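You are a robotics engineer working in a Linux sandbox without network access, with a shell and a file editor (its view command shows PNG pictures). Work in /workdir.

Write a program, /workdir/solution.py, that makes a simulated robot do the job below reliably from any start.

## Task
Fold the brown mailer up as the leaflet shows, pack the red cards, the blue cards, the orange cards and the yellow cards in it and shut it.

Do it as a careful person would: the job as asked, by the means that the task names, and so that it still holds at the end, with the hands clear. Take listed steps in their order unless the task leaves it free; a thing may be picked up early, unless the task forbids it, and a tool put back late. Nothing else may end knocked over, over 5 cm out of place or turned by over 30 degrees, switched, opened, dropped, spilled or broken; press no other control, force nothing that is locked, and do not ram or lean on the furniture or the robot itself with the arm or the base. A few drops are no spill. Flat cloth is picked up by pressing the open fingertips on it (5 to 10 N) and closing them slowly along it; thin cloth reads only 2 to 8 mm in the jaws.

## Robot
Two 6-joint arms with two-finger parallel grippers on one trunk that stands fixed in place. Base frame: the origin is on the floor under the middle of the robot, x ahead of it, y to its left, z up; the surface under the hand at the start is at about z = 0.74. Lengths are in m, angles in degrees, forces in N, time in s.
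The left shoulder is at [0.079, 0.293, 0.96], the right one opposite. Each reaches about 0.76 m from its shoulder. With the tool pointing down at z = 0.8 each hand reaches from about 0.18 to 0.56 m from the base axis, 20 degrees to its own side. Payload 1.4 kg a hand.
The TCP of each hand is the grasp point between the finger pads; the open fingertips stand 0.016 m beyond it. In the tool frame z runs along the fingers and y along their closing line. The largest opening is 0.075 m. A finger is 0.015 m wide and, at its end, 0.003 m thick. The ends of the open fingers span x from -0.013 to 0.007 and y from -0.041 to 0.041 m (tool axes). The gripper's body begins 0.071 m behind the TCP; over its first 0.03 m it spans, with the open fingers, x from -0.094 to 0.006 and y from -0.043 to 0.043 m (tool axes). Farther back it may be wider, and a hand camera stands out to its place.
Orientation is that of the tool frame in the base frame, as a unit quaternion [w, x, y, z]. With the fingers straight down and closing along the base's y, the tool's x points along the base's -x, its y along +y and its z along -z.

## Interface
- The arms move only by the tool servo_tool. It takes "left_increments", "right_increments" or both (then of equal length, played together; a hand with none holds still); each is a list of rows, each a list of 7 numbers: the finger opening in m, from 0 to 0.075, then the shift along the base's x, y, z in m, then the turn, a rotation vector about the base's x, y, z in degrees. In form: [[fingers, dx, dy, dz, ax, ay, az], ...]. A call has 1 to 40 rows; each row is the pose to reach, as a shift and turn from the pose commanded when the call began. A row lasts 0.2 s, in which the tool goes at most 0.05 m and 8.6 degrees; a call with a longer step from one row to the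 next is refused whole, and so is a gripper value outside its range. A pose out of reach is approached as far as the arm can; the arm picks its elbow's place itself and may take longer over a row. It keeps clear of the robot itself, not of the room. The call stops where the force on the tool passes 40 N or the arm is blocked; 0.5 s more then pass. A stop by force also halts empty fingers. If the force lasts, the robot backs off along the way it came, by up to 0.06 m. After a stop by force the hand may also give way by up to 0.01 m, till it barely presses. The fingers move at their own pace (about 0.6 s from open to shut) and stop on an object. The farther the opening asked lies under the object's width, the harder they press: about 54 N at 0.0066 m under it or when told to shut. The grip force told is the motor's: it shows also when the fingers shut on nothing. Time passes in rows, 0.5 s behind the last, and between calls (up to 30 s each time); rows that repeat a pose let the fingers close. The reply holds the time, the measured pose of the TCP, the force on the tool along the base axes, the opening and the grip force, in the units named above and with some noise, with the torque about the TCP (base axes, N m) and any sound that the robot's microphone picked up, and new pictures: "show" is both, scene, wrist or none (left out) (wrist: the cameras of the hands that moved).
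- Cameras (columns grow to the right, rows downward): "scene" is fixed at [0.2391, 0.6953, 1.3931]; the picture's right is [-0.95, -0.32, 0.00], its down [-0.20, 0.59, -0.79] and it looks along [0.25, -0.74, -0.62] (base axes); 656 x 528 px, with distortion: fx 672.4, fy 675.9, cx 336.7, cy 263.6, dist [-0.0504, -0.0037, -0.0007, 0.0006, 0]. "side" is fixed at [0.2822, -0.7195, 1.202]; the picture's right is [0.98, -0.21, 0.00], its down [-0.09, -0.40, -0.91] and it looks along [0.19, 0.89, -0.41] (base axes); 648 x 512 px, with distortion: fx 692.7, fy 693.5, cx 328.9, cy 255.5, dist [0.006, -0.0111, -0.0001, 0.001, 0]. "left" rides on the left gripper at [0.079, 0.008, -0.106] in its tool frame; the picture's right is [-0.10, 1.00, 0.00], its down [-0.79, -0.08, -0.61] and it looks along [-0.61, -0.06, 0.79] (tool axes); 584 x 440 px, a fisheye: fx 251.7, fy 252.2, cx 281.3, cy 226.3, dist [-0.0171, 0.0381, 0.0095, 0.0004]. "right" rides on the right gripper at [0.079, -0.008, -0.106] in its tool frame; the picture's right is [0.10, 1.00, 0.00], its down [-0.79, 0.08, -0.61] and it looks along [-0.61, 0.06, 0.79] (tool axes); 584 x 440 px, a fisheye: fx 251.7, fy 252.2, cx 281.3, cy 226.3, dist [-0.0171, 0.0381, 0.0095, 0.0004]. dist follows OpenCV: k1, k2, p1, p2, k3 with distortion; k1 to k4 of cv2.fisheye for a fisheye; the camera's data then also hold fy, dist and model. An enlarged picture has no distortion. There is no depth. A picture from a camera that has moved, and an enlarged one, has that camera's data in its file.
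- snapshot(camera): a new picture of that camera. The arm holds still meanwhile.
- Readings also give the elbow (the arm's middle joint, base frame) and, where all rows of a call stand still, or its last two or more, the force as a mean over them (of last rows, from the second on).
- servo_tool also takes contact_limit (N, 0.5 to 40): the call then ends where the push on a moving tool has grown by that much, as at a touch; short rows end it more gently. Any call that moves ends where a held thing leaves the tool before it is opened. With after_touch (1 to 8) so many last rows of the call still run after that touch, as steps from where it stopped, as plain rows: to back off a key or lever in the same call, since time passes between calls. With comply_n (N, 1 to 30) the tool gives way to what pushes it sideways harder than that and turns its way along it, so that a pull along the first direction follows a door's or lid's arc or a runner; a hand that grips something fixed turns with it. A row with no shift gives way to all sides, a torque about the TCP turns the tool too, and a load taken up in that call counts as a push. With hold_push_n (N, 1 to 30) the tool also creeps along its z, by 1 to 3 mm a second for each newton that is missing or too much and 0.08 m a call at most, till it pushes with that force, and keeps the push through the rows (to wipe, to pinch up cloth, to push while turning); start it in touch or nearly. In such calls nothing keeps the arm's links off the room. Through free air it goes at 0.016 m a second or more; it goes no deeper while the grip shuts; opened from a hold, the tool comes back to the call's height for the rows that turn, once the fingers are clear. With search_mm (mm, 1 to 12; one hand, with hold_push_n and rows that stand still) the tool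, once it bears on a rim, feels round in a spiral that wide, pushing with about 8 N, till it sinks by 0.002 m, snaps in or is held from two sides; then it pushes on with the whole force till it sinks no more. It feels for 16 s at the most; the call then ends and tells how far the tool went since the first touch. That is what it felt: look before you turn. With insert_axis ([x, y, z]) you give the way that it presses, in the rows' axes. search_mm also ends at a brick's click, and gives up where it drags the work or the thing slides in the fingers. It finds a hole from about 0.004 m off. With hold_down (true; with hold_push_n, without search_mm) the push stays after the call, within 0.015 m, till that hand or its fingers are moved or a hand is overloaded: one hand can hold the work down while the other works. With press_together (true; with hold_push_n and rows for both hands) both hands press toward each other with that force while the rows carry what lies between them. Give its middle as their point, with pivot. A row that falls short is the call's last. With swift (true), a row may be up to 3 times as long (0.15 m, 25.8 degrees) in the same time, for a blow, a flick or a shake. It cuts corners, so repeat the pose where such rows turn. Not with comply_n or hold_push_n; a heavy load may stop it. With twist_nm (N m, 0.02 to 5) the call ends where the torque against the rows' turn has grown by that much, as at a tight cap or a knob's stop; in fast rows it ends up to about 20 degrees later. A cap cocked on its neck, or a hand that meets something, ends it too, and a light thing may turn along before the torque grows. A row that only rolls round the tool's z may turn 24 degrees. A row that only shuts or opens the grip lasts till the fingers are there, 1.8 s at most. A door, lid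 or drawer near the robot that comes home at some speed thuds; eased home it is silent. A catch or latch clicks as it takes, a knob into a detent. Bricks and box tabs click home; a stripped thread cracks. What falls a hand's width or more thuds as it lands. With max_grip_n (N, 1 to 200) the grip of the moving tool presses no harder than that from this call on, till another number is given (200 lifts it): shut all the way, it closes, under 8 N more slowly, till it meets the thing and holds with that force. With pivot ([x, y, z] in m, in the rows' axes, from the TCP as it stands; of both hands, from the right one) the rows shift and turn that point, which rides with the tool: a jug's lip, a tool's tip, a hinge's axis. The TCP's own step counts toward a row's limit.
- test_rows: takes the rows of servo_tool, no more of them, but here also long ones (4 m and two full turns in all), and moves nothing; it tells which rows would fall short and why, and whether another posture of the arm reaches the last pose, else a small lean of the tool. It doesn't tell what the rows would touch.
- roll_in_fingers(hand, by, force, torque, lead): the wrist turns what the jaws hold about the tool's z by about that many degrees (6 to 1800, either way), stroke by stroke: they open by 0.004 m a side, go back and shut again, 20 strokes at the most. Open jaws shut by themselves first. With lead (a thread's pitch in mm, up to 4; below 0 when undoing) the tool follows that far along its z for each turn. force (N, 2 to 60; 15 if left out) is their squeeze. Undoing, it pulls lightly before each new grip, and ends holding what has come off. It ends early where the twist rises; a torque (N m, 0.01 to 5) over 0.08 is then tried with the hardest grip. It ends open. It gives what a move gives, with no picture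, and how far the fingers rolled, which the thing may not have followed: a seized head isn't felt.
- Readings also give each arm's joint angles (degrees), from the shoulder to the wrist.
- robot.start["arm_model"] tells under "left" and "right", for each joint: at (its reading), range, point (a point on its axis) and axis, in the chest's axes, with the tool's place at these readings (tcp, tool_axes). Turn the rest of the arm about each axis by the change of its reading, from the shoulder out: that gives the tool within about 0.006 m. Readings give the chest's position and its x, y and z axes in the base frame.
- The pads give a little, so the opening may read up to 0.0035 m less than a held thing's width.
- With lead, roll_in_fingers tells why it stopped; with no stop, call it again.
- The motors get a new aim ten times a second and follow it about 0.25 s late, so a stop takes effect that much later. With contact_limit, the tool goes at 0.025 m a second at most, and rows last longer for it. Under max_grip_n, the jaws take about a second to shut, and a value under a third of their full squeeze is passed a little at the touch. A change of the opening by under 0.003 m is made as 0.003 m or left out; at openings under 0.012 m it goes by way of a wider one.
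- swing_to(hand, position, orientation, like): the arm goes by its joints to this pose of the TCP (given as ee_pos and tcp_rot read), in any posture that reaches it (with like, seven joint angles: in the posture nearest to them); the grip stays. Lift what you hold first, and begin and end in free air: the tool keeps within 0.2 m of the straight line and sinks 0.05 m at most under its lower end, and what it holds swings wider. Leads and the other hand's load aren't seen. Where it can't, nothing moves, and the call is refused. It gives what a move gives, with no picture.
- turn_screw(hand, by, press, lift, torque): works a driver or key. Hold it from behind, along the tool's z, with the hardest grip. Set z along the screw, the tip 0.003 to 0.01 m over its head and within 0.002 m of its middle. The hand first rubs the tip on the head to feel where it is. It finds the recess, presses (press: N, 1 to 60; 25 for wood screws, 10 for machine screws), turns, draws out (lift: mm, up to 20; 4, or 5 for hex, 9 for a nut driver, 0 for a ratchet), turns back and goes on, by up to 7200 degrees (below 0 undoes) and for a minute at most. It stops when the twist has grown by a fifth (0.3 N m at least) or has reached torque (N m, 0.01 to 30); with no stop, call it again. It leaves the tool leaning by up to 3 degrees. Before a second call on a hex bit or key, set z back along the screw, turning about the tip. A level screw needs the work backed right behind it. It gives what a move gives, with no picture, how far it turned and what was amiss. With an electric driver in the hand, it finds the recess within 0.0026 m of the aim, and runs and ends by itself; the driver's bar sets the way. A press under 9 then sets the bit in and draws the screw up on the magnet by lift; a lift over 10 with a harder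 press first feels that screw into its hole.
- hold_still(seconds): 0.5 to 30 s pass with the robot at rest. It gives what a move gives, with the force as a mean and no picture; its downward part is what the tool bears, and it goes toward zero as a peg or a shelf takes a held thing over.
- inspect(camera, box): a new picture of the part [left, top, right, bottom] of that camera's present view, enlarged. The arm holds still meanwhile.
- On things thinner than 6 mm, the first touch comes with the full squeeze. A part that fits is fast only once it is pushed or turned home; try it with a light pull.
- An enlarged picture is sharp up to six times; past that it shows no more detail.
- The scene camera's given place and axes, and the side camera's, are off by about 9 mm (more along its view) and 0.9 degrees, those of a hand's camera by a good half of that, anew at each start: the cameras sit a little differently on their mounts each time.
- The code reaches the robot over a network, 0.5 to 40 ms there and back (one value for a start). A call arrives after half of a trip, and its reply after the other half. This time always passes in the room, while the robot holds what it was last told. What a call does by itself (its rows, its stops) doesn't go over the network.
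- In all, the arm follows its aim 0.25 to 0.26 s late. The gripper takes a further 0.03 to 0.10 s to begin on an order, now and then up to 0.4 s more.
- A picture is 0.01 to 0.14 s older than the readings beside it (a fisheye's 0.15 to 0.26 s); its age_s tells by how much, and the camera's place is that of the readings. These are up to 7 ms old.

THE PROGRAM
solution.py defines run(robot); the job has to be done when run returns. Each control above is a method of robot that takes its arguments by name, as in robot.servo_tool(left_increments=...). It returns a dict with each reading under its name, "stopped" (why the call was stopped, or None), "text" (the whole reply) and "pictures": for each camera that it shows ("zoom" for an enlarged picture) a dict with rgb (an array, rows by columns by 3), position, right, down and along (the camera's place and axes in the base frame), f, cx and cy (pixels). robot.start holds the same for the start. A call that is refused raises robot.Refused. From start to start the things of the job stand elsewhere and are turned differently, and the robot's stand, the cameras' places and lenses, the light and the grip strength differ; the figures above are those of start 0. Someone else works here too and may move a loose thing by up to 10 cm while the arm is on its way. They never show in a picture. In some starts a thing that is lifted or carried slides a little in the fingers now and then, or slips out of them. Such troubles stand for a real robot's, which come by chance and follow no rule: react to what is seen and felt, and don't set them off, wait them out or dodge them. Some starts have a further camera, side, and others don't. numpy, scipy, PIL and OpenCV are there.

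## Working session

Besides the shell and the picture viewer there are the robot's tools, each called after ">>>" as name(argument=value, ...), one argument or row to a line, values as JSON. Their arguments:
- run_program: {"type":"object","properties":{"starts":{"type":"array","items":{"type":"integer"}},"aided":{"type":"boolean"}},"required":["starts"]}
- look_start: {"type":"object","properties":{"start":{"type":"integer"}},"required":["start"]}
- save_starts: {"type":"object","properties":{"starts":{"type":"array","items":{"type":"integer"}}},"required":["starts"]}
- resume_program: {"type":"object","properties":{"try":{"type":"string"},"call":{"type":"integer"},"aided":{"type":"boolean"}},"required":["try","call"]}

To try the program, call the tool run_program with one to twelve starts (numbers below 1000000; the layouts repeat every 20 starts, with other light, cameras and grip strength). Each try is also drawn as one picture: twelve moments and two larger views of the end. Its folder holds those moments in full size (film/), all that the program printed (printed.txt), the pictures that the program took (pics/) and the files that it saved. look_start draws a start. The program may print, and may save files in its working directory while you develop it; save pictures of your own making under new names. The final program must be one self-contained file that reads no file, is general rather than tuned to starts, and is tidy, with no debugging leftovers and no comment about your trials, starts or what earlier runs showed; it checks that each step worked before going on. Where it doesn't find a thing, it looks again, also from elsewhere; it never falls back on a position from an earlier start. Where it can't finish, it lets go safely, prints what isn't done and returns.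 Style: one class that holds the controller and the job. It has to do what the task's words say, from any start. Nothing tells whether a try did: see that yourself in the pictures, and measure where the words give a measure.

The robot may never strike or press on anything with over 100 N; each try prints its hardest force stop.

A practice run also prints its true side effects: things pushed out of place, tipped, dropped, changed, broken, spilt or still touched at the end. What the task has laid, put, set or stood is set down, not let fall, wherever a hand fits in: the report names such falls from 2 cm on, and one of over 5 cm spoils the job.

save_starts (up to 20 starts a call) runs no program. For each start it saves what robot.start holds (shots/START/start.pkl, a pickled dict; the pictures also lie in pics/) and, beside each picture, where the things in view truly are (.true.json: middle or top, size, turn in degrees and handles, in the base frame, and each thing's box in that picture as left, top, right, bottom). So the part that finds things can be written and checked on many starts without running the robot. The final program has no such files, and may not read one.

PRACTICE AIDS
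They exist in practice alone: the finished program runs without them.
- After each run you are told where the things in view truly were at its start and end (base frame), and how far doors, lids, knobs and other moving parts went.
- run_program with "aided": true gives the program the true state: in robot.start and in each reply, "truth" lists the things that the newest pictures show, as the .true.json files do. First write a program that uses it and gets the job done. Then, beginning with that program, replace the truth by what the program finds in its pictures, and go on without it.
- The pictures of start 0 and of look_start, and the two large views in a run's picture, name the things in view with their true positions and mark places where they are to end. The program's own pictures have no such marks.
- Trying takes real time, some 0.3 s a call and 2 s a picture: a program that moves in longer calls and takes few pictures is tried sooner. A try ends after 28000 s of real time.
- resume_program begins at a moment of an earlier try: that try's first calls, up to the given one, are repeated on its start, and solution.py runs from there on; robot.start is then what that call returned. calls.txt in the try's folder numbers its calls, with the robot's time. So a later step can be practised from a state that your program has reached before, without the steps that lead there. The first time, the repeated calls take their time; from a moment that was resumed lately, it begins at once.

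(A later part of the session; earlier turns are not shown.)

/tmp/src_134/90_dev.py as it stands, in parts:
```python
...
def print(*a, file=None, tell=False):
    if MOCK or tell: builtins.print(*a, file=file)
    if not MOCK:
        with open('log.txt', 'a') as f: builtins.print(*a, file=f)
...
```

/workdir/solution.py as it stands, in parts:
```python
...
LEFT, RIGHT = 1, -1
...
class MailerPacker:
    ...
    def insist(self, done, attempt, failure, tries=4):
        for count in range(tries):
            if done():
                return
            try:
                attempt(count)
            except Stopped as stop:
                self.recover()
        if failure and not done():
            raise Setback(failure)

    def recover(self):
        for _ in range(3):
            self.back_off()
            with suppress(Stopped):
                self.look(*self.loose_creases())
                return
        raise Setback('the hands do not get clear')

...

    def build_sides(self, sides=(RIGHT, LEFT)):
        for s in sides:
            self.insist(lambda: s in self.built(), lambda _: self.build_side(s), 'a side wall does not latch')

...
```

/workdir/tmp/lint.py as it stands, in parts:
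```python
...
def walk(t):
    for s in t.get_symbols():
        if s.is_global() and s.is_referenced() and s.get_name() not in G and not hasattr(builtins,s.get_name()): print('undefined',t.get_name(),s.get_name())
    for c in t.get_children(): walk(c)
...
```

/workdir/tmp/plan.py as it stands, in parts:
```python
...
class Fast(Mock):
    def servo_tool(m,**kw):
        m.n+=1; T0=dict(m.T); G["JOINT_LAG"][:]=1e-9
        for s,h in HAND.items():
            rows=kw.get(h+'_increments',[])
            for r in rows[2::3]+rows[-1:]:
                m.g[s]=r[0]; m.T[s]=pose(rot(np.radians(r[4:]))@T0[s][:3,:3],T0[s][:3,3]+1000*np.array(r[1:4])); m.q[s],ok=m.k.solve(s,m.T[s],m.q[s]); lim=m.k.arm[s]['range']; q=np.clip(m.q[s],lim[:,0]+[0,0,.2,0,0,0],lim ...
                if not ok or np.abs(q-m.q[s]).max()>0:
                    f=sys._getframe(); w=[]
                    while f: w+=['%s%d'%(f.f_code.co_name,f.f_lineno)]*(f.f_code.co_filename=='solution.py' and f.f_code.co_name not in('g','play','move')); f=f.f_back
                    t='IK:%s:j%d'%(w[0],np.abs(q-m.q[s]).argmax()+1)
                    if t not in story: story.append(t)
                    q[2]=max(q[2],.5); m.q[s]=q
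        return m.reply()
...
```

```bash
cd /workdir; python3 - <<'E'
s=open('solution.py').read()
s=s.replace("except Stopped as stop:\n                self.recover()","except Stopped:\n                self.recover()")
s=s.replace("def build_sides(self, sides=(RIGHT, LEFT)):\n        for s in sides:","def build_sides(self):\n        for s in (RIGHT, LEFT):")
open('solution.py','w').write(s)
import ast
t=ast.parse(s)
for f in ast.walk(t):
    if isinstance(f,ast.FunctionDef):
        st={n.id for n in ast.walk(f) if isinstance(n,ast.Name) and isinstance(n.ctx,ast.Store)}|{a.arg for a in f.args.args}|{h.name for h in ast.walk(f) if isinstance(h,ast.ExceptHandler) and h.name}
        ld={n.id for n in ast.walk(f) if isinstance(n,ast.Name) and isinstance(n.ctx,ast.Load)}
        u=st-ld-{'_','self'}
        if u: print(f.name,u)
names={n.id for n in ast.walk(t) if isinstance(n,ast.Name) and isinstance(n.ctx,ast.Load)}|{n.attr for n in ast.walk(t) if isinstance(n,ast.Attribute)}
print('unused defs',[f.name for f in ast.walk(t) if isinstance(f,ast.FunctionDef) and f.name not in names])
E
diff solution.py /tmp/solution_134.py; grep -n "build_sides" solution.py; python3 tmp/lint.py solution.py; python3 -c "import solution"; cp solution.py /tmp/solution_135.py; ls runs | sed 's/.*start//' | sort -n | uniq | awk '$1>=360' | tr '\n' ' '
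```

```text
unused defs ['__init__']
1673c1673
<             except Stopped:
---
>             except Stopped as stop:
1753,1754c1753,1754
<     def build_sides(self):
<         for s in (RIGHT, LEFT):
---
>     def build_sides(self, sides=(RIGHT, LEFT)):
>         for s in sides:
1753:    def build_sides(self):
1809:        self.build_sides()
attrs not in init set()
long lines []
361 364 370 379 1000 1005 1019 1029 1032 1033 1034 1050 1061 1062 1077 
```

>>> run_program(
  starts=[360,363,365,366,367,368,371,373,375,390,401,418],
)

```text
start 360: the program ran to its end; ended at 1612 s after 774 calls; force stops 0; side effects: none; picture: runs/135_start360/film.png
truly, at the start (base frame, m): brown mailer middle [0.287, -0.014, 0.741], turned -67.0 degrees; red cards middle [0.474, 0.251, 0.749], turned -137.0 degrees; brown mailer inside top [0.291, -0.013, 0.743], turned -67.0 degrees; blue cards middle [0.505, -0.171, 0.749], turned 118.0 degrees; orange cards middle [0.603, 0.17, 0.749], turned -82.0 degrees; yellow cards middle [0.604, -0.085, 0.749], turned 10.0 degrees; brown mailer left back ear middle [0.325, 0.131, 0.741], turned to 0.0 degrees (shut 90.0, open 0.0); brown mailer left lid wing middle [0.418, 0.154, 0.741], turned to 0.0 degrees (shut 90.0, open 0.0); brown mailer left wall top middle [0.227, 0.128, 0.741], turned to 0.0 degrees (shut 90.0, open 0.0); brown mailer left outer wall middle [0.239, 0.099, 0.741], turned to 0.0 degrees (shut 90.0, open 0.0); brown mailer left inner wall middle [0.214, 0.158, 0.741], turned to 0.0 degrees (shut 90.0, open 0.0); brown mailer back wall middle [0.373, 0.022, 0.741], turned to -0.0 degrees (shut 90.0, open 0.0); brown mailer lid middle [0.457, 0.058, 0.741], turned to -0.0 degrees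 (shut 90.0, open 0.0); brown mailer right outer wall middle [0.336, -0.127, 0.741], turned to 0.0 degrees (shut 90.0, open 0.0); brown mailer right front ear middle [0.25, -0.159, 0.741], turned to -0.0 degrees (shut 90.0, open 0.0); brown mailer right wall top middle [0.348, -0.157, 0.741], turned to 0.0 degrees (shut 90.0, open 0.0)
truly, at the end (base frame, m): brown mailer middle [0.398, 0.06, 0.741], turned -111.0 degrees; red cards middle [0.441, 0.081, 0.752], turned 159.0 degrees; brown mailer inside top [0.402, 0.058, 0.743], turned -111.0 degrees; blue cards middle [0.418, 0.017, 0.752], turned 159.0 degrees; orange cards middle [0.387, 0.104, 0.752], turned 158.0 degrees; yellow cards middle [0.364, 0.04, 0.752], turned -21.0 degrees; brown mailer right wall top middle [0.365, -0.024, 0.799], turned to 93.4 degrees (shut 90.0, open 0.0); brown mailer left wall top middle [0.431, 0.144, 0.799], turned to 91.9 degrees (shut 90.0, open 0.0); brown mailer right back ear middle [0.398, -0.037, 0.769], turned to 89.6 degrees (shut 90.0, open 0.0); brown mailer right outer wall middle [0.364, -0.027, 0.771], turned to 89.5 degrees (shut 90.0, open 0.0); brown mailer right lid wing middle [0.368, -0.015, 0.776], turned to 92.9 degrees (shut 90.0, open 0.0); brown mailer right inner wall middle [0.367, -0.021, 0.771], turned to 85.9 degrees (shut 90.0, open 0.0); brown mailer left outer wall middle [0.432, 0.147, 0.771], turned to 89.5 degrees (shut 90.0, open 0.0); brown mailer left lid wing middle [0.428, 0.136, 0.776], turned to 89.8 degrees (shut 90.0, open 0.0); brown mailer right front ear middle [0.332, -0.011, 0.77], turned to 89.6 degrees (shut 90.0, open 0.0); brown mailer left inner wall middle [0.43, 0.14, 0.771], turned to 87.4 degrees (shut 90.0, open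 0.0)
truly, parts that move: brown mailer left back ear turns from 90 (shut) to 0 (open) degrees: 0 at the start, -7.3 to 157.4 on the way, 89.6 at the end; brown mailer left lid wing turns from 90 (shut) to 0 (open) degrees: 0 at the start, 0 to 160.2 on the way, 89.8 at the end; brown mailer left wall top turns from 90 (shut) to 0 (open) degrees: 0 at the start, 0 to 98.3 on the way, 91.9 at the end; brown mailer left outer wall turns from 90 (shut) to 0 (open) degrees: 0 at the start, -0.1 to 90.4 on the way, 89.5 at the end; brown mailer left inner wall turns from 90 (shut) to 0 (open) degrees: 0 at the start, 0 to 109.2 on the way, 87.4 at the end; brown mailer back wall turns from 90 (shut) to 0 (open) degrees: -0 at the start, -0 to 138.2 on the way, 91 at the end; brown mailer lid turns from 90 (shut) to 0 (open) degrees: -0 at the start, -125.7 to 91.1 on the way, 91.1 at the end; brown mailer right outer wall turns from 90 (shut) to 0 (open) degrees: 0 at the start, -0.1 to 90 on the way, 89.5 at the end
The mailer is folded up, packed and shut.

start 363: the program ran to its end; ended at 1503 s after 747 calls; force stops 0; side effects: none; picture: runs/135_start363/film.png
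truly, at the start (base frame, m): brown mailer middle [0.303, -0.045, 0.741], turned -98.0 degrees; red cards middle [0.448, 0.149, 0.749], turned -9.0 degrees; brown mailer inside top [0.307, -0.046, 0.743], turned -98.0 degrees; blue cards middle [0.426, -0.285, 0.749], turned -38.0 degrees; orange cards middle [0.575, 0.106, 0.749], turned -124.0 degrees; yellow cards middle [0.56, -0.302, 0.749], turned 21.0 degrees; brown mailer right back ear middle [0.378, -0.175, 0.741], turned to 0.0 degrees (shut 90.0, open 0.0); brown mailer right wall top middle [0.282, -0.199, 0.741], turned to 0.0 degrees (shut 90.0, open 0.0); brown mailer right outer wall middle [0.286, -0.167, 0.741], turned to 0.0 degrees (shut 90.0, open 0.0); brown mailer right inner wall middle [0.278, -0.23, 0.741], turned to 0.0 degrees (shut 90.0, open 0.0); brown mailer right lid wing middle [0.473, -0.173, 0.741], turned to 0.0 degrees (shut 90.0, open 0.0); brown mailer back wall middle [0.395, -0.058, 0.741], turned to -0.0 degrees (shut 90.0, open 0.0); brown mailer right front ear middle [0.196, -0.15, 0.741], turned to -0.0 degrees (shut 90.0, open 0.0); brown mailer lid middle [0.486, -0.071, 0.741], turned to -0.0 degrees (shut 90.0, open 0.0); pink ticket roll middle [0.306, -0.408, 0.755], turned -40.0 degrees; brown mailer front wall middle [0.211, -0.033, 0.741], turned to 0.0 degrees (shut 90.0, open 0.0)
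truly, at the end (base frame, m): brown mailer middle [0.411, -0.04, 0.741], turned -112.0 degrees; red cards middle [0.454, -0.019, 0.752], turned -22.0 degrees; brown mailer inside top [0.414, -0.042, 0.743], turned -112.0 degrees; blue cards middle [0.431, -0.083, 0.752], turned -22.0 degrees; orange cards middle [0.399, 0.004, 0.752], turned 159.0 degrees; yellow cards middle [0.375, -0.063, 0.752], turned 160.0 degrees; brown mailer right wall top middle [0.377, -0.124, 0.799], turned to 93.4 degrees (shut 90.0, open 0.0); brown mailer left wall top middle [0.444, 0.043, 0.799], turned to 91.9 degrees (shut 90.0, open 0.0); brown mailer right back ear middle [0.409, -0.137, 0.769], turned to 89.6 degrees (shut 90.0, open 0.0); brown mailer right outer wall middle [0.376, -0.127, 0.771], turned to 89.5 degrees (shut 90.0, open 0.0); brown mailer left front ear middle [0.411, 0.057, 0.77], turned to 89.6 degrees (shut 90.0, open 0.0); brown mailer right lid wing middle [0.381, -0.114, 0.776], turned to 96.8 degrees (shut 90.0, open 0.0); brown mailer right inner wall middle [0.378, -0.12, 0.771], turned to 85.9 degrees (shut 90.0, open 0.0); brown mailer left outer wall middle [0.446, 0.047, 0.771], turned to 89.5 degrees (shut 90.0, open 0.0); brown mailer left lid wing middle [0.441, 0.036, 0.776], turned to 89.8 degrees (shut 90.0, open 0.0); brown mailer right front ear middle [0.344, -0.11, 0.77], turned to 89.6 degrees (shut 90.0, open 0.0)
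truly, parts that move: brown mailer right back ear turns from 90 (shut) to 0 (open) degrees: 0 at the start, -6.5 to 151.3 on the way, 89.6 at the end; brown mailer right wall top turns from 90 (shut) to 0 (open) degrees: 0 at the start, 0 to 97.9 on the way, 93.4 at the end; brown mailer right outer wall turns from 90 (shut) to 0 (open) degrees: 0 at the start, -0.1 to 90 on the way, 89.5 at the end; brown mailer right inner wall turns from 90 (shut) to 0 (open) degrees: 0 at the start, 0 to 110.1 on the way, 85.9 at the end; brown mailer right lid wing turns from 90 (shut) to 0 (open) degrees: 0 at the start, 0 to 163.4 on the way, 96.8 at the end; brown mailer back wall turns from 90 (shut) to 0 (open) degrees: -0 at the start, -0 to 137.9 on the way, 90.9 at the end; brown mailer right front ear turns from 90 (shut) to 0 (open) degrees: -0 at the start, -17.5 to 157.2 on the way, 89.6 at the end; brown mailer lid turns from 90 (shut) to 0 (open) degrees: -0 at the start, -125.3 to 91.5 on the way, 91.5 at the end
The mailer is folded up, packed and shut.

start 365: the program ran to its end; ended at 1525 s after 741 calls; force stops 0; side effects: none; picture: runs/135_start365/film.png
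truly, at the start (base frame, m): brown mailer middle [0.296, 0.005, 0.741], turned -88.0 degrees; red cards middle [0.421, 0.218, 0.749], turned 1.0 degrees; brown mailer inside top [0.3, 0.005, 0.743], turned -88.0 degrees; blue cards middle [0.458, -0.213, 0.749], turned -128.0 degrees; orange cards middle [0.586, 0.201, 0.749], turned 42.0 degrees; yellow cards middle [0.581, -0.212, 0.749], turned 127.0 degrees; brown mailer left wall top middle [0.292, 0.16, 0.741], turned to 0.0 degrees (shut 90.0, open 0.0); brown mailer left outer wall middle [0.293, 0.128, 0.741], turned to 0.0 degrees (shut 90.0, open 0.0); brown mailer left inner wall middle [0.291, 0.192, 0.741], turned to 0.0 degrees (shut 90.0, open 0.0); brown mailer left back ear middle [0.385, 0.126, 0.741], turned to 0.0 degrees (shut 90.0, open 0.0); brown mailer left front ear middle [0.201, 0.121, 0.741], turned to -0.0 degrees (shut 90.0, open 0.0); brown mailer right wall top middle [0.3, -0.15, 0.741], turned to 0.0 degrees (shut 90.0, open 0.0); brown mailer right inner wall middle [0.301, -0.181, 0.741], turned to 0.0 degrees (shut 90.0, open 0.0); brown mailer right outer wall middle [0.299, -0.117, 0.741], turned to 0.0 degrees (shut 90.0, open 0.0); brown mailer back wall middle [0.389, 0.008, 0.741], turned to -0.0 degrees (shut 90.0, open 0.0); brown mailer front wall middle [0.203, 0.003, 0.741], turned to 0.0 degrees (shut 90.0, open 0.0)
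truly, at the end (base frame, m): brown mailer middle [0.403, 0.008, 0.741], turned -111.0 degrees; red cards middle [0.448, 0.029, 0.752], turned -21.0 degrees; brown mailer inside top [0.407, 0.006, 0.743], turned -111.0 degrees; blue cards middle [0.424, -0.035, 0.752], turned -21.0 degrees; orange cards middle [0.39, 0.052, 0.752], turned -22.0 degrees; yellow cards middle [0.371, -0.014, 0.752], turned 160.0 degrees; brown mailer right wall top middle [0.37, -0.076, 0.799], turned to 93.6 degrees (shut 90.0, open 0.0); brown mailer left wall top middle [0.436, 0.092, 0.799], turned to 94.0 degrees (shut 90.0, open 0.0); brown mailer right back ear middle [0.403, -0.089, 0.769], turned to 89.6 degrees (shut 90.0, open 0.0); brown mailer right outer wall middle [0.369, -0.079, 0.771], turned to 89.5 degrees (shut 90.0, open 0.0); brown mailer left front ear middle [0.403, 0.105, 0.77], turned to 89.6 degrees (shut 90.0, open 0.0); brown mailer right lid wing middle [0.374, -0.067, 0.776], turned to 95.5 degrees (shut 90.0, open 0.0); brown mailer right inner wall middle [0.372, -0.073, 0.771], turned to 85.7 degrees (shut 90.0, open 0.0); brown mailer right front ear middle [0.337, -0.063, 0.77], turned to 89.6 degrees (shut 90.0, open 0.0); brown mailer left outer wall middle [0.437, 0.095, 0.771], turned to 89.5 degrees (shut 90.0, open 0.0); brown mailer left lid wing middle [0.432, 0.082, 0.776], turned to 95.6 degrees (shut 90.0, open 0.0)
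truly, parts that move: brown mailer left wall top turns from 90 (shut) to 0 (open) degrees: 0 at the start, 0 to 98.2 on the way, 94 at the end; brown mailer left outer wall turns from 90 (shut) to 0 (open) degrees: 0 at the start, -0.1 to 90.4 on the way, 89.5 at the end; brown mailer left inner wall turns from 90 (shut) to 0 (open) degrees: 0 at the start, -0.1 to 100.3 on the way, 85.2 at the end; brown mailer left back ear turns from 90 (shut) to 0 (open) degrees: 0 at the start, -5.4 to 154.4 on the way, 89.6 at the end; brown mailer left front ear turns from 90 (shut) to 0 (open) degrees: -0 at the start, -18.6 to 155.8 on the way, 89.6 at the end; brown mailer right wall top turns from 90 (shut) to 0 (open) degrees: 0 at the start, 0 to 97.6 on the way, 93.6 at the end; brown mailer right inner wall turns from 90 (shut) to 0 (open) degrees: 0 at the start, 0 to 109.1 on the way, 85.7 at the end; brown mailer right outer wall turns from 90 (shut) to 0 (open) degrees: 0 at the start, -0.1 to 89.9 on the way, 89.5 at the end
The mailer is folded up, packed and shut.

start 366: the program ran to its end; ended at 1539 s after 779 calls; force stops 0; side effects: none; picture: runs/135_start366/film.png
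truly, at the start (base frame, m): brown mailer middle [0.275, 0.029, 0.741], turned -93.0 degrees; red cards middle [0.435, 0.255, 0.749], turned -2.0 degrees; brown mailer inside top [0.279, 0.029, 0.743], turned -93.0 degrees; blue cards middle [0.39, -0.21, 0.749], turned 102.0 degrees; orange cards middle [0.548, 0.232, 0.749], turned -80.0 degrees; yellow cards middle [0.532, -0.204, 0.749], turned 90.0 degrees; brown mailer right back ear middle [0.36, -0.094, 0.741], turned to 0.0 degrees (shut 90.0, open 0.0); brown mailer right outer wall middle [0.268, -0.093, 0.741], turned to 0.0 degrees (shut 90.0, open 0.0); brown mailer right wall top middle [0.266, -0.125, 0.741], turned to 0.0 degrees (shut 90.0, open 0.0); brown mailer right inner wall middle [0.265, -0.157, 0.741], turned to 0.0 degrees (shut 90.0, open 0.0); brown mailer back wall middle [0.368, 0.024, 0.741], turned to -0.0 degrees (shut 90.0, open 0.0); brown mailer right lid wing middle [0.455, -0.084, 0.741], turned to 0.0 degrees (shut 90.0, open 0.0); brown mailer right front ear middle [0.177, -0.084, 0.741], turned to -0.0 degrees (shut 90.0, open 0.0); brown mailer lid middle [0.459, 0.019, 0.741], turned to -0.0 degrees (shut 90.0, open 0.0); brown mailer front wall middle [0.182, 0.034, 0.741], turned to 0.0 degrees (shut 90.0, open 0.0); pink ticket roll middle [0.256, -0.308, 0.755], turned -40.0 degrees
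truly, at the end (base frame, m): brown mailer middle [0.4, 0.056, 0.741], turned -112.0 degrees; red cards middle [0.444, 0.077, 0.752], turned -22.0 degrees; brown mailer inside top [0.404, 0.055, 0.743], turned -112.0 degrees; blue cards middle [0.422, 0.012, 0.752], turned 159.0 degrees; orange cards middle [0.389, 0.1, 0.752], turned 158.0 degrees; yellow cards middle [0.365, 0.035, 0.752], turned 159.0 degrees; brown mailer right wall top middle [0.367, -0.028, 0.799], turned to 93.5 degrees (shut 90.0, open 0.0); brown mailer left wall top middle [0.433, 0.14, 0.799], turned to 92.8 degrees (shut 90.0, open 0.0); brown mailer right back ear middle [0.399, -0.041, 0.769], turned to 89.6 degrees (shut 90.0, open 0.0); brown mailer left front ear middle [0.4, 0.153, 0.77], turned to 89.6 degrees (shut 90.0, open 0.0); brown mailer right outer wall middle [0.366, -0.031, 0.771], turned to 89.5 degrees (shut 90.0, open 0.0); brown mailer right lid wing middle [0.37, -0.019, 0.776], turned to 93.8 degrees (shut 90.0, open 0.0); brown mailer right inner wall middle [0.368, -0.024, 0.771], turned to 85.8 degrees (shut 90.0, open 0.0); brown mailer left outer wall middle [0.435, 0.143, 0.771], turned to 89.5 degrees (shut 90.0, open 0.0); brown mailer left lid wing middle [0.43, 0.132, 0.776], turned to 90.0 degrees (shut 90.0, open 0.0); brown mailer right front ear middle [0.334, -0.014, 0.77], turned to 89.6 degrees (shut 90.0, open 0.0)
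truly, parts that move: brown mailer right back ear turns from 90 (shut) to 0 (open) degrees: 0 at the start, -8 to 156 on the way, 89.6 at the end; brown mailer right outer wall turns from 90 (shut) to 0 (open) degrees: 0 at the start, -0.1 to 90 on the way, 89.5 at the end; brown mailer right wall top turns from 90 (shut) to 0 (open) degrees: 0 at the start, 0 to 97.7 on the way, 93.5 at the end; brown mailer right inner wall turns from 90 (shut) to 0 (open) degrees: 0 at the start, 0 to 110 on the way, 85.8 at the end; brown mailer back wall turns from 90 (shut) to 0 (open) degrees: -0 at the start, -0 to 138.6 on the way, 90.8 at the end; brown mailer right lid wing turns from 90 (shut) to 0 (open) degrees: 0 at the start, 0 to 157.4 on the way, 93.8 at the end; brown mailer right front ear turns from 90 (shut) to 0 (open) degrees: -0 at the start, -17 to 153.8 on the way, 89.6 at the end; brown mailer lid turns from 90 (shut) to 0 (open) degrees: -0 at the start, -126.3 to 91.1 on the way, 91.1 at the end
The mailer is folded up, packed and shut.

start 367: the program ran to its end; ended at 1433 s after 705 calls; force stops 0; side effects: none; picture: runs/135_start367/film.png
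truly, at the start (base frame, m): brown mailer middle [0.251, -0.001, 0.741], turned -96.0 degrees; red cards middle [0.397, 0.191, 0.749], turned 131.0 degrees; brown mailer inside top [0.255, -0.002, 0.743], turned -96.0 degrees; blue cards middle [0.539, -0.239, 0.749], turned 11.0 degrees; orange cards middle [0.536, 0.184, 0.749], turned -150.0 degrees; yellow cards middle [0.403, -0.216, 0.749], turned -94.0 degrees; brown mailer left back ear middle [0.354, 0.107, 0.741], turned to 0.0 degrees (shut 90.0, open 0.0); brown mailer left outer wall middle [0.263, 0.12, 0.741], turned to 0.0 degrees (shut 90.0, open 0.0); brown mailer left wall top middle [0.266, 0.153, 0.741], turned to 0.0 degrees (shut 90.0, open 0.0); brown mailer back wall middle [0.344, -0.011, 0.741], turned to -0.0 degrees (shut 90.0, open 0.0); brown mailer left inner wall middle [0.269, 0.184, 0.741], turned to 0.0 degrees (shut 90.0, open 0.0); brown mailer left lid wing middle [0.446, 0.083, 0.741], turned to 0.0 degrees (shut 90.0, open 0.0); pink ticket roll middle [0.26, -0.432, 0.755], turned -15.0 degrees; brown mailer left front ear middle [0.171, 0.125, 0.741], turned to -0.0 degrees (shut 90.0, open 0.0); pink ticket roll middle [0.188, -0.433, 0.755], turned -65.0 degrees; brown mailer lid middle [0.435, -0.019, 0.741], turned to -0.0 degrees (shut 90.0, open 0.0)
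truly, at the end (base frame, m): brown mailer middle [0.397, 0.005, 0.741], turned -109.0 degrees; red cards middle [0.439, 0.029, 0.752], turned -20.0 degrees; brown mailer inside top [0.401, 0.004, 0.743], turned -109.0 degrees; blue cards middle [0.419, -0.036, 0.752], turned -19.0 degrees; orange cards middle [0.385, 0.05, 0.752], turned 161.0 degrees; yellow cards middle [0.362, -0.017, 0.752], turned -18.0 degrees; brown mailer right wall top middle [0.367, -0.08, 0.799], turned to 92.0 degrees (shut 90.0, open 0.0); brown mailer left wall top middle [0.427, 0.09, 0.799], turned to 91.0 degrees (shut 90.0, open 0.0); brown mailer right back ear middle [0.4, -0.092, 0.769], turned to 89.6 degrees (shut 90.0, open 0.0); brown mailer right outer wall middle [0.366, -0.083, 0.771], turned to 89.5 degrees (shut 90.0, open 0.0); brown mailer right lid wing middle [0.37, -0.071, 0.776], turned to 93.8 degrees (shut 90.0, open 0.0); brown mailer right inner wall middle [0.368, -0.076, 0.771], turned to 87.3 degrees (shut 90.0, open 0.0); brown mailer left outer wall middle [0.428, 0.093, 0.771], turned to 89.5 degrees (shut 90.0, open 0.0); brown mailer left lid wing middle [0.424, 0.083, 0.776], turned to 89.8 degrees (shut 90.0, open 0.0); brown mailer left inner wall middle [0.426, 0.086, 0.771], turned to 88.3 degrees (shut 90.0, open 0.0); brown mailer left back ear middle [0.46, 0.078, 0.769], turned to 89.6 degrees (shut 90.0, open 0.0)
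truly, parts that move: brown mailer left back ear turns from 90 (shut) to 0 (open) degrees: 0 at the start, -7 to 145.8 on the way, 89.6 at the end; brown mailer left outer wall turns from 90 (shut) to 0 (open) degrees: 0 at the start, -0.1 to 90.4 on the way, 89.5 at the end; brown mailer left wall top turns from 90 (shut) to 0 (open) degrees: 0 at the start, -0.6 to 97.8 on the way, 91 at the end; brown mailer back wall turns from 90 (shut) to 0 (open) degrees: -0 at the start, -0 to 138.1 on the way, 90.8 at the end; brown mailer left inner wall turns from 90 (shut) to 0 (open) degrees: 0 at the start, -0.1 to 109.5 on the way, 88.3 at the end; brown mailer left lid wing turns from 90 (shut) to 0 (open) degrees: 0 at the start, 0 to 162 on the way, 89.8 at the end; brown mailer left front ear turns from 90 (shut) to 0 (open) degrees: -0 at the start, -20.2 to 149 on the way, 89.6 at the end; brown mailer lid turns from 90 (shut) to 0 (open) degrees: -0 at the start, -125.8 to 91.1 on the way, 91.1 at the end
The mailer is folded up, packed and shut.

start 368: the program ran to its end; ended at 1423 s after 707 calls; force stops 0; side effects: none; picture: runs/135_start368/film.png
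truly, at the start (base frame, m): brown mailer middle [0.303, 0.028, 0.741], turned -94.0 degrees; red cards middle [0.372, 0.279, 0.749], turned 81.0 degrees; brown mailer inside top [0.307, 0.028, 0.743], turned -94.0 degrees; blue cards middle [0.43, -0.209, 0.749], turned -3.0 degrees; orange cards middle [0.527, 0.233, 0.749], turned 88.0 degrees; yellow cards middle [0.503, -0.177, 0.749], turned -23.0 degrees; brown mailer left outer wall middle [0.313, 0.15, 0.741], turned to 0.0 degrees (shut 90.0, open 0.0); brown mailer left wall top middle [0.316, 0.182, 0.741], turned to 0.0 degrees (shut 90.0, open 0.0); brown mailer left front ear middle [0.221, 0.153, 0.741], turned to -0.0 degrees (shut 90.0, open 0.0); brown mailer left inner wall middle [0.318, 0.214, 0.741], turned to 0.0 degrees (shut 90.0, open 0.0); brown mailer left back ear middle [0.404, 0.139, 0.741], turned to 0.0 degrees (shut 90.0, open 0.0); brown mailer front wall middle [0.211, 0.035, 0.741], turned to 0.0 degrees (shut 90.0, open 0.0); brown mailer back wall middle [0.396, 0.021, 0.741], turned to -0.0 degrees (shut 90.0, open 0.0); pink ticket roll middle [0.26, -0.382, 0.755], turned -15.0 degrees; pink ticket roll middle [0.322, -0.338, 0.755], turned 10.0 degrees; pink ticket roll middle [0.188, -0.383, 0.755], turned -65.0 degrees
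truly, at the end (base frame, m): brown mailer middle [0.387, 0.064, 0.741], turned -112.0 degrees; red cards middle [0.431, 0.083, 0.752], turned -21.0 degrees; brown mailer inside top [0.391, 0.062, 0.743], turned -112.0 degrees; blue cards middle [0.405, 0.018, 0.752], turned -22.0 degrees; orange cards middle [0.374, 0.108, 0.752], turned -22.0 degrees; yellow cards middle [0.35, 0.043, 0.752], turned -21.0 degrees; brown mailer right wall top middle [0.353, -0.02, 0.799], turned to 93.5 degrees (shut 90.0, open 0.0); brown mailer left wall top middle [0.421, 0.147, 0.799], turned to 93.7 degrees (shut 90.0, open 0.0); brown mailer left front ear middle [0.388, 0.161, 0.77], turned to 89.6 degrees (shut 90.0, open 0.0); brown mailer right back ear middle [0.386, -0.033, 0.769], turned to 89.6 degrees (shut 90.0, open 0.0); brown mailer right outer wall middle [0.352, -0.023, 0.771], turned to 89.5 degrees (shut 90.0, open 0.0); brown mailer right lid wing middle [0.357, -0.01, 0.776], turned to 95.1 degrees (shut 90.0, open 0.0); brown mailer right inner wall middle [0.355, -0.016, 0.771], turned to 85.7 degrees (shut 90.0, open 0.0); brown mailer left outer wall middle [0.422, 0.151, 0.771], turned to 89.5 degrees (shut 90.0, open 0.0); brown mailer left lid wing middle [0.417, 0.14, 0.776], turned to 89.3 degrees (shut 90.0, open 0.0); brown mailer left inner wall middle [0.419, 0.144, 0.771], turned to 85.5 degrees (shut 90.0, open 0.0)
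truly, parts that move: brown mailer left outer wall turns from 90 (shut) to 0 (open) degrees: 0 at the start, -0.1 to 90.4 on the way, 89.5 at the end; brown mailer left wall top turns from 90 (shut) to 0 (open) degrees: 0 at the start, 0 to 98.2 on the way, 93.7 at the end; brown mailer left front ear turns from 90 (shut) to 0 (open) degrees: -0 at the start, -24.3 to 153.7 on the way, 89.6 at the end; brown mailer left inner wall turns from 90 (shut) to 0 (open) degrees: 0 at the start, 0 to 99.5 on the way, 85.5 at the end; brown mailer left back ear turns from 90 (shut) to 0 (open) degrees: 0 at the start, -6 to 152.3 on the way, 89.6 at the end; brown mailer front wall turns from 90 (shut) to 0 (open) degrees: 0 at the start, 0 to 144.9 on the way, 89.4 at the end; brown mailer back wall turns from 90 (shut) to 0 (open) degrees: -0 at the start, -0 to 137.6 on the way, 90.8 at the end; brown mailer right inner wall turns from 90 (shut) to 0 (open) degrees: 0 at the start, -0.1 to 109.1 on the way, 85.7 at the end
The mailer is folded up, packed and shut.

start 371: the program ran to its end; ended at 1462 s after 735 calls; force stops 0; side effects: none; picture: runs/135_start371/film.png
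truly, at the start (base frame, m): brown mailer middle [0.397, 0.07, 0.741], turned -78.0 degrees; red cards middle [0.483, 0.324, 0.749], turned 120.0 degrees; brown mailer inside top [0.401, 0.071, 0.743], turned -78.0 degrees; blue cards middle [0.544, -0.142, 0.749], turned -18.0 degrees; orange cards middle [0.629, 0.314, 0.749], turned -76.0 degrees; yellow cards middle [0.688, -0.086, 0.749], turned 73.0 degrees; brown mailer left inner wall middle [0.357, 0.253, 0.741], turned to 0.0 degrees (shut 90.0, open 0.0); brown mailer left wall top middle [0.363, 0.222, 0.741], turned to 0.0 degrees (shut 90.0, open 0.0); brown mailer left outer wall middle [0.37, 0.19, 0.741], turned to 0.0 degrees (shut 90.0, open 0.0); brown mailer left front ear middle [0.282, 0.166, 0.741], turned to -0.0 degrees (shut 90.0, open 0.0); pink ticket roll middle [0.338, -0.333, 0.755], turned -65.0 degrees; pink ticket roll middle [0.41, -0.332, 0.755], turned -15.0 degrees; brown mailer left back ear middle [0.461, 0.206, 0.741], turned to 0.0 degrees (shut 90.0, open 0.0); brown mailer front wall middle [0.306, 0.05, 0.741], turned to 0.0 degrees (shut 90.0, open 0.0); pink ticket roll middle [0.334, -0.26, 0.755], turned -90.0 degrees; pink ticket roll middle [0.472, -0.288, 0.755], turned 10.0 degrees
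truly, at the end (base frame, m): brown mailer middle [0.408, 0.073, 0.741], turned -113.0 degrees; red cards middle [0.45, 0.09, 0.752], turned -23.0 degrees; brown mailer inside top [0.412, 0.071, 0.743], turned -113.0 degrees; blue cards middle [0.425, 0.027, 0.752], turned -23.0 degrees; orange cards middle [0.397, 0.116, 0.752], turned 157.0 degrees; yellow cards middle [0.368, 0.05, 0.752], turned 157.0 degrees; brown mailer left wall top middle [0.444, 0.156, 0.799], turned to 91.2 degrees (shut 90.0, open 0.0); brown mailer right wall top middle [0.373, -0.01, 0.799], turned to 93.4 degrees (shut 90.0, open 0.0); brown mailer left front ear middle [0.411, 0.17, 0.77], turned to 89.6 degrees (shut 90.0, open 0.0); brown mailer right back ear middle [0.406, -0.024, 0.769], turned to 89.6 degrees (shut 90.0, open 0.0); brown mailer left lid wing middle [0.44, 0.149, 0.776], turned to 89.6 degrees (shut 90.0, open 0.0); brown mailer right outer wall middle [0.372, -0.013, 0.771], turned to 89.5 degrees (shut 90.0, open 0.0); brown mailer left outer wall middle [0.445, 0.159, 0.771], turned to 89.5 degrees (shut 90.0, open 0.0); brown mailer left inner wall middle [0.442, 0.153, 0.771], turned to 88.1 degrees (shut 90.0, open 0.0); brown mailer right lid wing middle [0.377, -0.002, 0.776], turned to 92.6 degrees (shut 90.0, open 0.0); brown mailer right inner wall middle [0.375, -0.007, 0.771], turned to 85.9 degrees (shut 90.0, open 0.0)
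truly, parts that move: brown mailer left inner wall turns from 90 (shut) to 0 (open) degrees: 0 at the start, -0.1 to 108 on the way, 88.1 at the end; brown mailer left wall top turns from 90 (shut) to 0 (open) degrees: 0 at the start, -0.5 to 98.1 on the way, 91.2 at the end; brown mailer left outer wall turns from 90 (shut) to 0 (open) degrees: 0 at the start, -0.1 to 90.1 on the way, 89.5 at the end; brown mailer left front ear turns from 90 (shut) to 0 (open) degrees: -0 at the start, -20.5 to 152.8 on the way, 89.6 at the end; brown mailer left back ear turns from 90 (shut) to 0 (open) degrees: 0 at the start, -5.8 to 152 on the way, 89.6 at the end; brown mailer front wall turns from 90 (shut) to 0 (open) degrees: 0 at the start, 0 to 143.5 on the way, 89.4 at the end; brown mailer right front ear turns from 90 (shut) to 0 (open) degrees: -0 at the start, -20.5 to 156.4 on the way, 89.6 at the end; brown mailer back wall turns from 90 (shut) to 0 (open) degrees: -0 at the start, -0 to 137.5 on the way, 90.8 at the end
The mailer is folded up, packed and shut.

start 373: the program ran to its end; ended at 1421 s after 708 calls; force stops 0; side effects: none; picture: runs/135_start373/film.png
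truly, at the start (base frame, m): brown mailer middle [0.257, 0.038, 0.741], turned -88.0 degrees; red cards middle [0.448, 0.262, 0.749], turned 26.0 degrees; brown mailer inside top [0.261, 0.039, 0.743], turned -88.0 degrees; blue cards middle [0.54, -0.14, 0.749], turned -15.0 degrees; orange cards middle [0.552, 0.206, 0.749], turned 173.0 degrees; yellow cards middle [0.422, -0.175, 0.749], turned 21.0 degrees; pink ticket roll middle [0.26, -0.382, 0.755], turned -15.0 degrees; pink ticket roll middle [0.322, -0.338, 0.755], turned 10.0 degrees; peg stand middle [0.447, -0.34, 0.767], turned -90.0 degrees; pink ticket roll middle [0.188, -0.383, 0.755], turned -65.0 degrees; pink ticket roll middle [0.256, -0.308, 0.755], turned -40.0 degrees; pink ticket roll middle [0.184, -0.31, 0.755], turned -90.0 degrees; brown mailer left inner wall middle [0.25, 0.225, 0.741], turned to 0.0 degrees (shut 90.0, open 0.0); brown mailer left wall top middle [0.251, 0.193, 0.741], turned to 0.0 degrees (shut 90.0, open 0.0); brown mailer left outer wall middle [0.252, 0.161, 0.741], turned to 0.0 degrees (shut 90.0, open 0.0); brown mailer left back ear middle [0.344, 0.16, 0.741], turned to 0.0 degrees (shut 90.0, open 0.0)
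truly, at the end (base frame, m): brown mailer middle [0.399, 0.06, 0.741], turned -113.0 degrees; red cards middle [0.443, 0.08, 0.752], turned -22.0 degrees; brown mailer inside top [0.403, 0.059, 0.743], turned -113.0 degrees; blue cards middle [0.419, 0.016, 0.752], turned -22.0 degrees; orange cards middle [0.391, 0.105, 0.752], turned 158.0 degrees; yellow cards middle [0.364, 0.041, 0.752], turned -21.0 degrees; brown mailer right wall top middle [0.364, -0.023, 0.799], turned to 93.6 degrees (shut 90.0, open 0.0); brown mailer left wall top middle [0.434, 0.143, 0.799], turned to 92.2 degrees (shut 90.0, open 0.0); brown mailer right back ear middle [0.397, -0.036, 0.769], turned to 89.6 degrees (shut 90.0, open 0.0); brown mailer right outer wall middle [0.363, -0.026, 0.771], turned to 89.5 degrees (shut 90.0, open 0.0); brown mailer right lid wing middle [0.368, -0.014, 0.776], turned to 94.8 degrees (shut 90.0, open 0.0); brown mailer right inner wall middle [0.366, -0.019, 0.771], turned to 85.7 degrees (shut 90.0, open 0.0); brown mailer left outer wall middle [0.436, 0.147, 0.771], turned to 89.5 degrees (shut 90.0, open 0.0); brown mailer left lid wing middle [0.431, 0.136, 0.776], turned to 89.5 degrees (shut 90.0, open 0.0); brown mailer left inner wall middle [0.433, 0.14, 0.771], turned to 87.1 degrees (shut 90.0, open 0.0); brown mailer left back ear middle [0.466, 0.13, 0.769], turned to 89.6 degrees (shut 90.0, open 0.0)
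truly, parts that move: brown mailer left inner wall turns from 90 (shut) to 0 (open) degrees: 0 at the start, 0 to 104.8 on the way, 87.1 at the end; brown mailer left wall top turns from 90 (shut) to 0 (open) degrees: 0 at the start, 0 to 98.8 on the way, 92.2 at the end; brown mailer left outer wall turns from 90 (shut) to 0 (open) degrees: 0 at the start, -0.1 to 90.4 on the way, 89.5 at the end; brown mailer left back ear turns from 90 (shut) to 0 (open) degrees: 0 at the start, -5.6 to 152.7 on the way, 89.6 at the end; brown mailer right inner wall turns from 90 (shut) to 0 (open) degrees: 0 at the start, 0 to 109.1 on the way, 85.7 at the end; brown mailer left lid wing turns from 90 (shut) to 0 (open) degrees: 0 at the start, 0 to 162.9 on the way, 89.5 at the end; brown mailer lid turns from 90 (shut) to 0 (open) degrees: -0 at the start, -124.3 to 91.2 on the way, 91.2 at the end; brown mailer back wall turns from 90 (shut) to 0 (open) degrees: -0 at the start, -0.1 to 137.4 on the way, 90.9 at the end
The mailer is folded up, packed and shut.

start 375: the program ran to its end; ended at 1482 s after 751 calls; force stops 0; side effects: none; picture: runs/135_start375/film.png
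truly, at the start (base frame, m): brown mailer middle [0.242, 0.133, 0.741], turned -92.0 degrees; red cards middle [0.399, 0.29, 0.749], turned 0.0 degrees; brown mailer inside top [0.246, 0.133, 0.743], turned -92.0 degrees; blue cards middle [0.432, -0.102, 0.749], turned 28.0 degrees; orange cards middle [0.512, 0.303, 0.749], turned 155.0 degrees; yellow cards middle [0.576, -0.145, 0.749], turned -7.0 degrees; brown mailer right outer wall middle [0.238, 0.011, 0.741], turned to 0.0 degrees (shut 90.0, open 0.0); brown mailer right wall top middle [0.237, -0.022, 0.741], turned to 0.0 degrees (shut 90.0, open 0.0); brown mailer right inner wall middle [0.236, -0.053, 0.741], turned to 0.0 degrees (shut 90.0, open 0.0); brown mailer right back ear middle [0.33, 0.012, 0.741], turned to 0.0 degrees (shut 90.0, open 0.0); brown mailer left back ear middle [0.338, 0.248, 0.741], turned to 0.0 degrees (shut 90.0, open 0.0); brown mailer right front ear middle [0.146, 0.018, 0.741], turned to -0.0 degrees (shut 90.0, open 0.0); brown mailer left outer wall middle [0.247, 0.256, 0.741], turned to 0.0 degrees (shut 90.0, open 0.0); brown mailer left wall top middle [0.248, 0.288, 0.741], turned to 0.0 degrees (shut 90.0, open 0.0); brown mailer left inner wall middle [0.249, 0.32, 0.741], turned to 0.0 degrees (shut 90.0, open 0.0); brown mailer back wall middle [0.335, 0.13, 0.741], turned to -0.0 degrees (shut 90.0, open 0.0)
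truly, at the end (base frame, m): brown mailer middle [0.39, 0.08, 0.741], turned -111.0 degrees; red cards middle [0.433, 0.104, 0.752], turned -21.0 degrees; brown mailer inside top [0.394, 0.078, 0.743], turned -111.0 degrees; blue cards middle [0.411, 0.039, 0.752], turned -21.0 degrees; orange cards middle [0.379, 0.121, 0.752], turned -21.0 degrees; yellow cards middle [0.352, 0.055, 0.752], turned -22.0 degrees; brown mailer left wall top middle [0.423, 0.164, 0.799], turned to 92.0 degrees (shut 90.0, open 0.0); brown mailer right wall top middle [0.357, -0.004, 0.799], turned to 93.5 degrees (shut 90.0, open 0.0); brown mailer left lid wing middle [0.42, 0.156, 0.776], turned to 89.8 degrees (shut 90.0, open 0.0); brown mailer left outer wall middle [0.424, 0.167, 0.771], turned to 89.5 degrees (shut 90.0, open 0.0); brown mailer right back ear middle [0.39, -0.017, 0.769], turned to 89.6 degrees (shut 90.0, open 0.0); brown mailer left inner wall middle [0.421, 0.16, 0.771], turned to 87.3 degrees (shut 90.0, open 0.0); brown mailer right outer wall middle [0.356, -0.007, 0.771], turned to 89.5 degrees (shut 90.0, open 0.0); brown mailer right inner wall middle [0.358, -0.001, 0.771], turned to 85.8 degrees (shut 90.0, open 0.0); brown mailer right lid wing middle [0.361, 0.006, 0.776], turned to 96.9 degrees (shut 90.0, open 0.0); brown mailer left back ear middle [0.455, 0.151, 0.769], turned to 89.6 degrees (shut 90.0, open 0.0)
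truly, parts that move: brown mailer right outer wall turns from 90 (shut) to 0 (open) degrees: 0 at the start, -0.1 to 90.1 on the way, 89.5 at the end; brown mailer right wall top turns from 90 (shut) to 0 (open) degrees: 0 at the start, 0 to 95 on the way, 93.5 at the end; brown mailer right inner wall turns from 90 (shut) to 0 (open) degrees: 0 at the start, 0 to 110.5 on the way, 85.8 at the end; brown mailer right back ear turns from 90 (shut) to 0 (open) degrees: 0 at the start, -8.4 to 153.2 on the way, 89.6 at the end; brown mailer left back ear turns from 90 (shut) to 0 (open) degrees: 0 at the start, -8.4 to 150.9 on the way, 89.6 at the end; brown mailer right front ear turns from 90 (shut) to 0 (open) degrees: -0 at the start, -17.7 to 156.6 on the way, 89.5 at the end; brown mailer left outer wall turns from 90 (shut) to 0 (open) degrees: 0 at the start, -0.1 to 90.4 on the way, 89.5 at the end; brown mailer left wall top turns from 90 (shut) to 0 (open) degrees: 0 at the start, 0 to 98 on the way, 92 at the end
The mailer is folded up, packed and shut.

start 390: the program ran to its end; ended at 1430 s after 706 calls; force stops 0; side effects: none; picture: runs/135_start390/film.png
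truly, at the start (base frame, m): brown mailer middle [0.265, 0.074, 0.741], turned -88.0 degrees; red cards middle [0.388, 0.308, 0.749], turned -22.0 degrees; brown mailer inside top [0.269, 0.075, 0.743], turned -88.0 degrees; blue cards middle [0.381, -0.149, 0.749], turned -12.0 degrees; orange cards middle [0.5, 0.298, 0.749], turned 39.0 degrees; yellow cards middle [0.553, -0.08, 0.749], turned -168.0 degrees; brown mailer right outer wall middle [0.27, -0.048, 0.741], turned to 0.0 degrees (shut 90.0, open 0.0); brown mailer right wall top middle [0.271, -0.08, 0.741], turned to 0.0 degrees (shut 90.0, open 0.0); brown mailer left inner wall middle [0.259, 0.261, 0.741], turned to 0.0 degrees (shut 90.0, open 0.0); brown mailer left wall top middle [0.26, 0.229, 0.741], turned to 0.0 degrees (shut 90.0, open 0.0); brown mailer left outer wall middle [0.261, 0.197, 0.741], turned to 0.0 degrees (shut 90.0, open 0.0); brown mailer right inner wall middle [0.272, -0.112, 0.741], turned to 0.0 degrees (shut 90.0, open 0.0); brown mailer left back ear middle [0.353, 0.196, 0.741], turned to 0.0 degrees (shut 90.0, open 0.0); brown mailer right front ear middle [0.178, -0.047, 0.741], turned to -0.0 degrees (shut 90.0, open 0.0); brown mailer right back ear middle [0.361, -0.041, 0.741], turned to 0.0 degrees (shut 90.0, open 0.0); brown mailer front wall middle [0.173, 0.071, 0.741], turned to 0.0 degrees (shut 90.0, open 0.0)
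truly, at the end (base frame, m): brown mailer middle [0.393, 0.077, 0.741], turned -112.0 degrees; red cards middle [0.441, 0.093, 0.752], turned 158.0 degrees; brown mailer inside top [0.397, 0.075, 0.743], turned -112.0 degrees; blue cards middle [0.412, 0.032, 0.752], turned -22.0 degrees; orange cards middle [0.386, 0.12, 0.752], turned -22.0 degrees; yellow cards middle [0.355, 0.058, 0.752], turned -21.0 degrees; brown mailer left wall top middle [0.428, 0.16, 0.799], turned to 93.5 degrees (shut 90.0, open 0.0); brown mailer right wall top middle [0.359, -0.007, 0.799], turned to 93.5 degrees (shut 90.0, open 0.0); brown mailer left front ear middle [0.395, 0.174, 0.77], turned to 89.6 degrees (shut 90.0, open 0.0); brown mailer right back ear middle [0.391, -0.02, 0.769], turned to 89.6 degrees (shut 90.0, open 0.0); brown mailer left lid wing middle [0.424, 0.153, 0.776], turned to 89.8 degrees (shut 90.0, open 0.0); brown mailer left outer wall middle [0.429, 0.163, 0.771], turned to 89.5 degrees (shut 90.0, open 0.0); brown mailer right outer wall middle [0.358, -0.01, 0.771], turned to 89.5 degrees (shut 90.0, open 0.0); brown mailer left inner wall middle [0.426, 0.156, 0.771], turned to 85.8 degrees (shut 90.0, open 0.0); brown mailer right lid wing middle [0.362, 0.002, 0.776], turned to 94.3 degrees (shut 90.0, open 0.0); brown mailer right inner wall middle [0.361, -0.003, 0.771], turned to 85.8 degrees (shut 90.0, open 0.0)
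truly, parts that move: brown mailer right outer wall turns from 90 (shut) to 0 (open) degrees: 0 at the start, -0.1 to 90.1 on the way, 89.5 at the end; brown mailer right wall top turns from 90 (shut) to 0 (open) degrees: 0 at the start, 0 to 97.8 on the way, 93.5 at the end; brown mailer left inner wall turns from 90 (shut) to 0 (open) degrees: 0 at the start, 0 to 97.5 on the way, 85.8 at the end; brown mailer left wall top turns from 90 (shut) to 0 (open) degrees: 0 at the start, 0 to 98.3 on the way, 93.5 at the end; brown mailer left outer wall turns from 90 (shut) to 0 (open) degrees: 0 at the start, -0.1 to 90.4 on the way, 89.5 at the end; brown mailer right inner wall turns from 90 (shut) to 0 (open) degrees: 0 at the start, 0 to 110.3 on the way, 85.8 at the end; brown mailer left back ear turns from 90 (shut) to 0 (open) degrees: 0 at the start, -6.1 to 149.1 on the way, 89.6 at the end; brown mailer right front ear turns from 90 (shut) to 0 (open) degrees: -0 at the start, -22.8 to 153.5 on the way, 89.6 at the end
The mailer is folded up, packed and shut.

start 401: the program ran to its end; ended at 1445 s after 720 calls; force stops 0; side effects: none; picture: runs/135_start401/film.png
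truly, at the start (base frame, m): brown mailer middle [0.238, -0.001, 0.741], turned -107.0 degrees; red cards middle [0.454, 0.152, 0.749], turned 26.0 degrees; brown mailer inside top [0.242, -0.002, 0.743], turned -107.0 degrees; blue cards middle [0.455, -0.247, 0.749], turned -8.0 degrees; orange cards middle [0.562, 0.211, 0.749], turned 115.0 degrees; yellow cards middle [0.541, -0.224, 0.749], turned 65.0 degrees; brown mailer right lid wing middle [0.386, -0.153, 0.741], turned to 0.0 degrees (shut 90.0, open 0.0); brown mailer left outer wall middle [0.273, 0.117, 0.741], turned to 0.0 degrees (shut 90.0, open 0.0); brown mailer left wall top middle [0.282, 0.148, 0.741], turned to 0.0 degrees (shut 90.0, open 0.0); brown mailer right back ear middle [0.292, -0.141, 0.741], turned to 0.0 degrees (shut 90.0, open 0.0); brown mailer left back ear middle [0.36, 0.086, 0.741], turned to 0.0 degrees (shut 90.0, open 0.0); brown mailer left inner wall middle [0.291, 0.178, 0.741], turned to 0.0 degrees (shut 90.0, open 0.0); brown mailer left front ear middle [0.184, 0.139, 0.741], turned to -0.0 degrees (shut 90.0, open 0.0); pink ticket roll middle [0.322, -0.388, 0.755], turned 10.0 degrees; brown mailer lid middle [0.414, -0.054, 0.741], turned to -0.0 degrees (shut 90.0, open 0.0); pink ticket roll middle [0.256, -0.358, 0.755], turned -40.0 degrees
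truly, at the end (base frame, m): brown mailer middle [0.406, 0.01, 0.741], turned -111.0 degrees; red cards middle [0.451, 0.034, 0.752], turned -21.0 degrees; brown mailer inside top [0.41, 0.009, 0.743], turned -111.0 degrees; blue cards middle [0.426, -0.029, 0.752], turned -21.0 degrees; orange cards middle [0.393, 0.057, 0.752], turned -21.0 degrees; yellow cards middle [0.37, -0.008, 0.752], turned 159.0 degrees; brown mailer right wall top middle [0.374, -0.074, 0.799], turned to 93.6 degrees (shut 90.0, open 0.0); brown mailer left wall top middle [0.438, 0.094, 0.799], turned to 91.5 degrees (shut 90.0, open 0.0); brown mailer right back ear middle [0.406, -0.086, 0.769], turned to 89.6 degrees (shut 90.0, open 0.0); brown mailer right outer wall middle [0.372, -0.077, 0.771], turned to 89.5 degrees (shut 90.0, open 0.0); brown mailer right lid wing middle [0.377, -0.064, 0.776], turned to 95.4 degrees (shut 90.0, open 0.0); brown mailer right inner wall middle [0.375, -0.07, 0.771], turned to 85.7 degrees (shut 90.0, open 0.0); brown mailer left outer wall middle [0.44, 0.098, 0.771], turned to 89.5 degrees (shut 90.0, open 0.0); brown mailer left lid wing middle [0.435, 0.087, 0.776], turned to 89.7 degrees (shut 90.0, open 0.0); brown mailer left inner wall middle [0.437, 0.091, 0.771], turned to 87.8 degrees (shut 90.0, open 0.0); brown mailer left back ear middle [0.471, 0.082, 0.769], turned to 89.6 degrees (shut 90.0, open 0.0)
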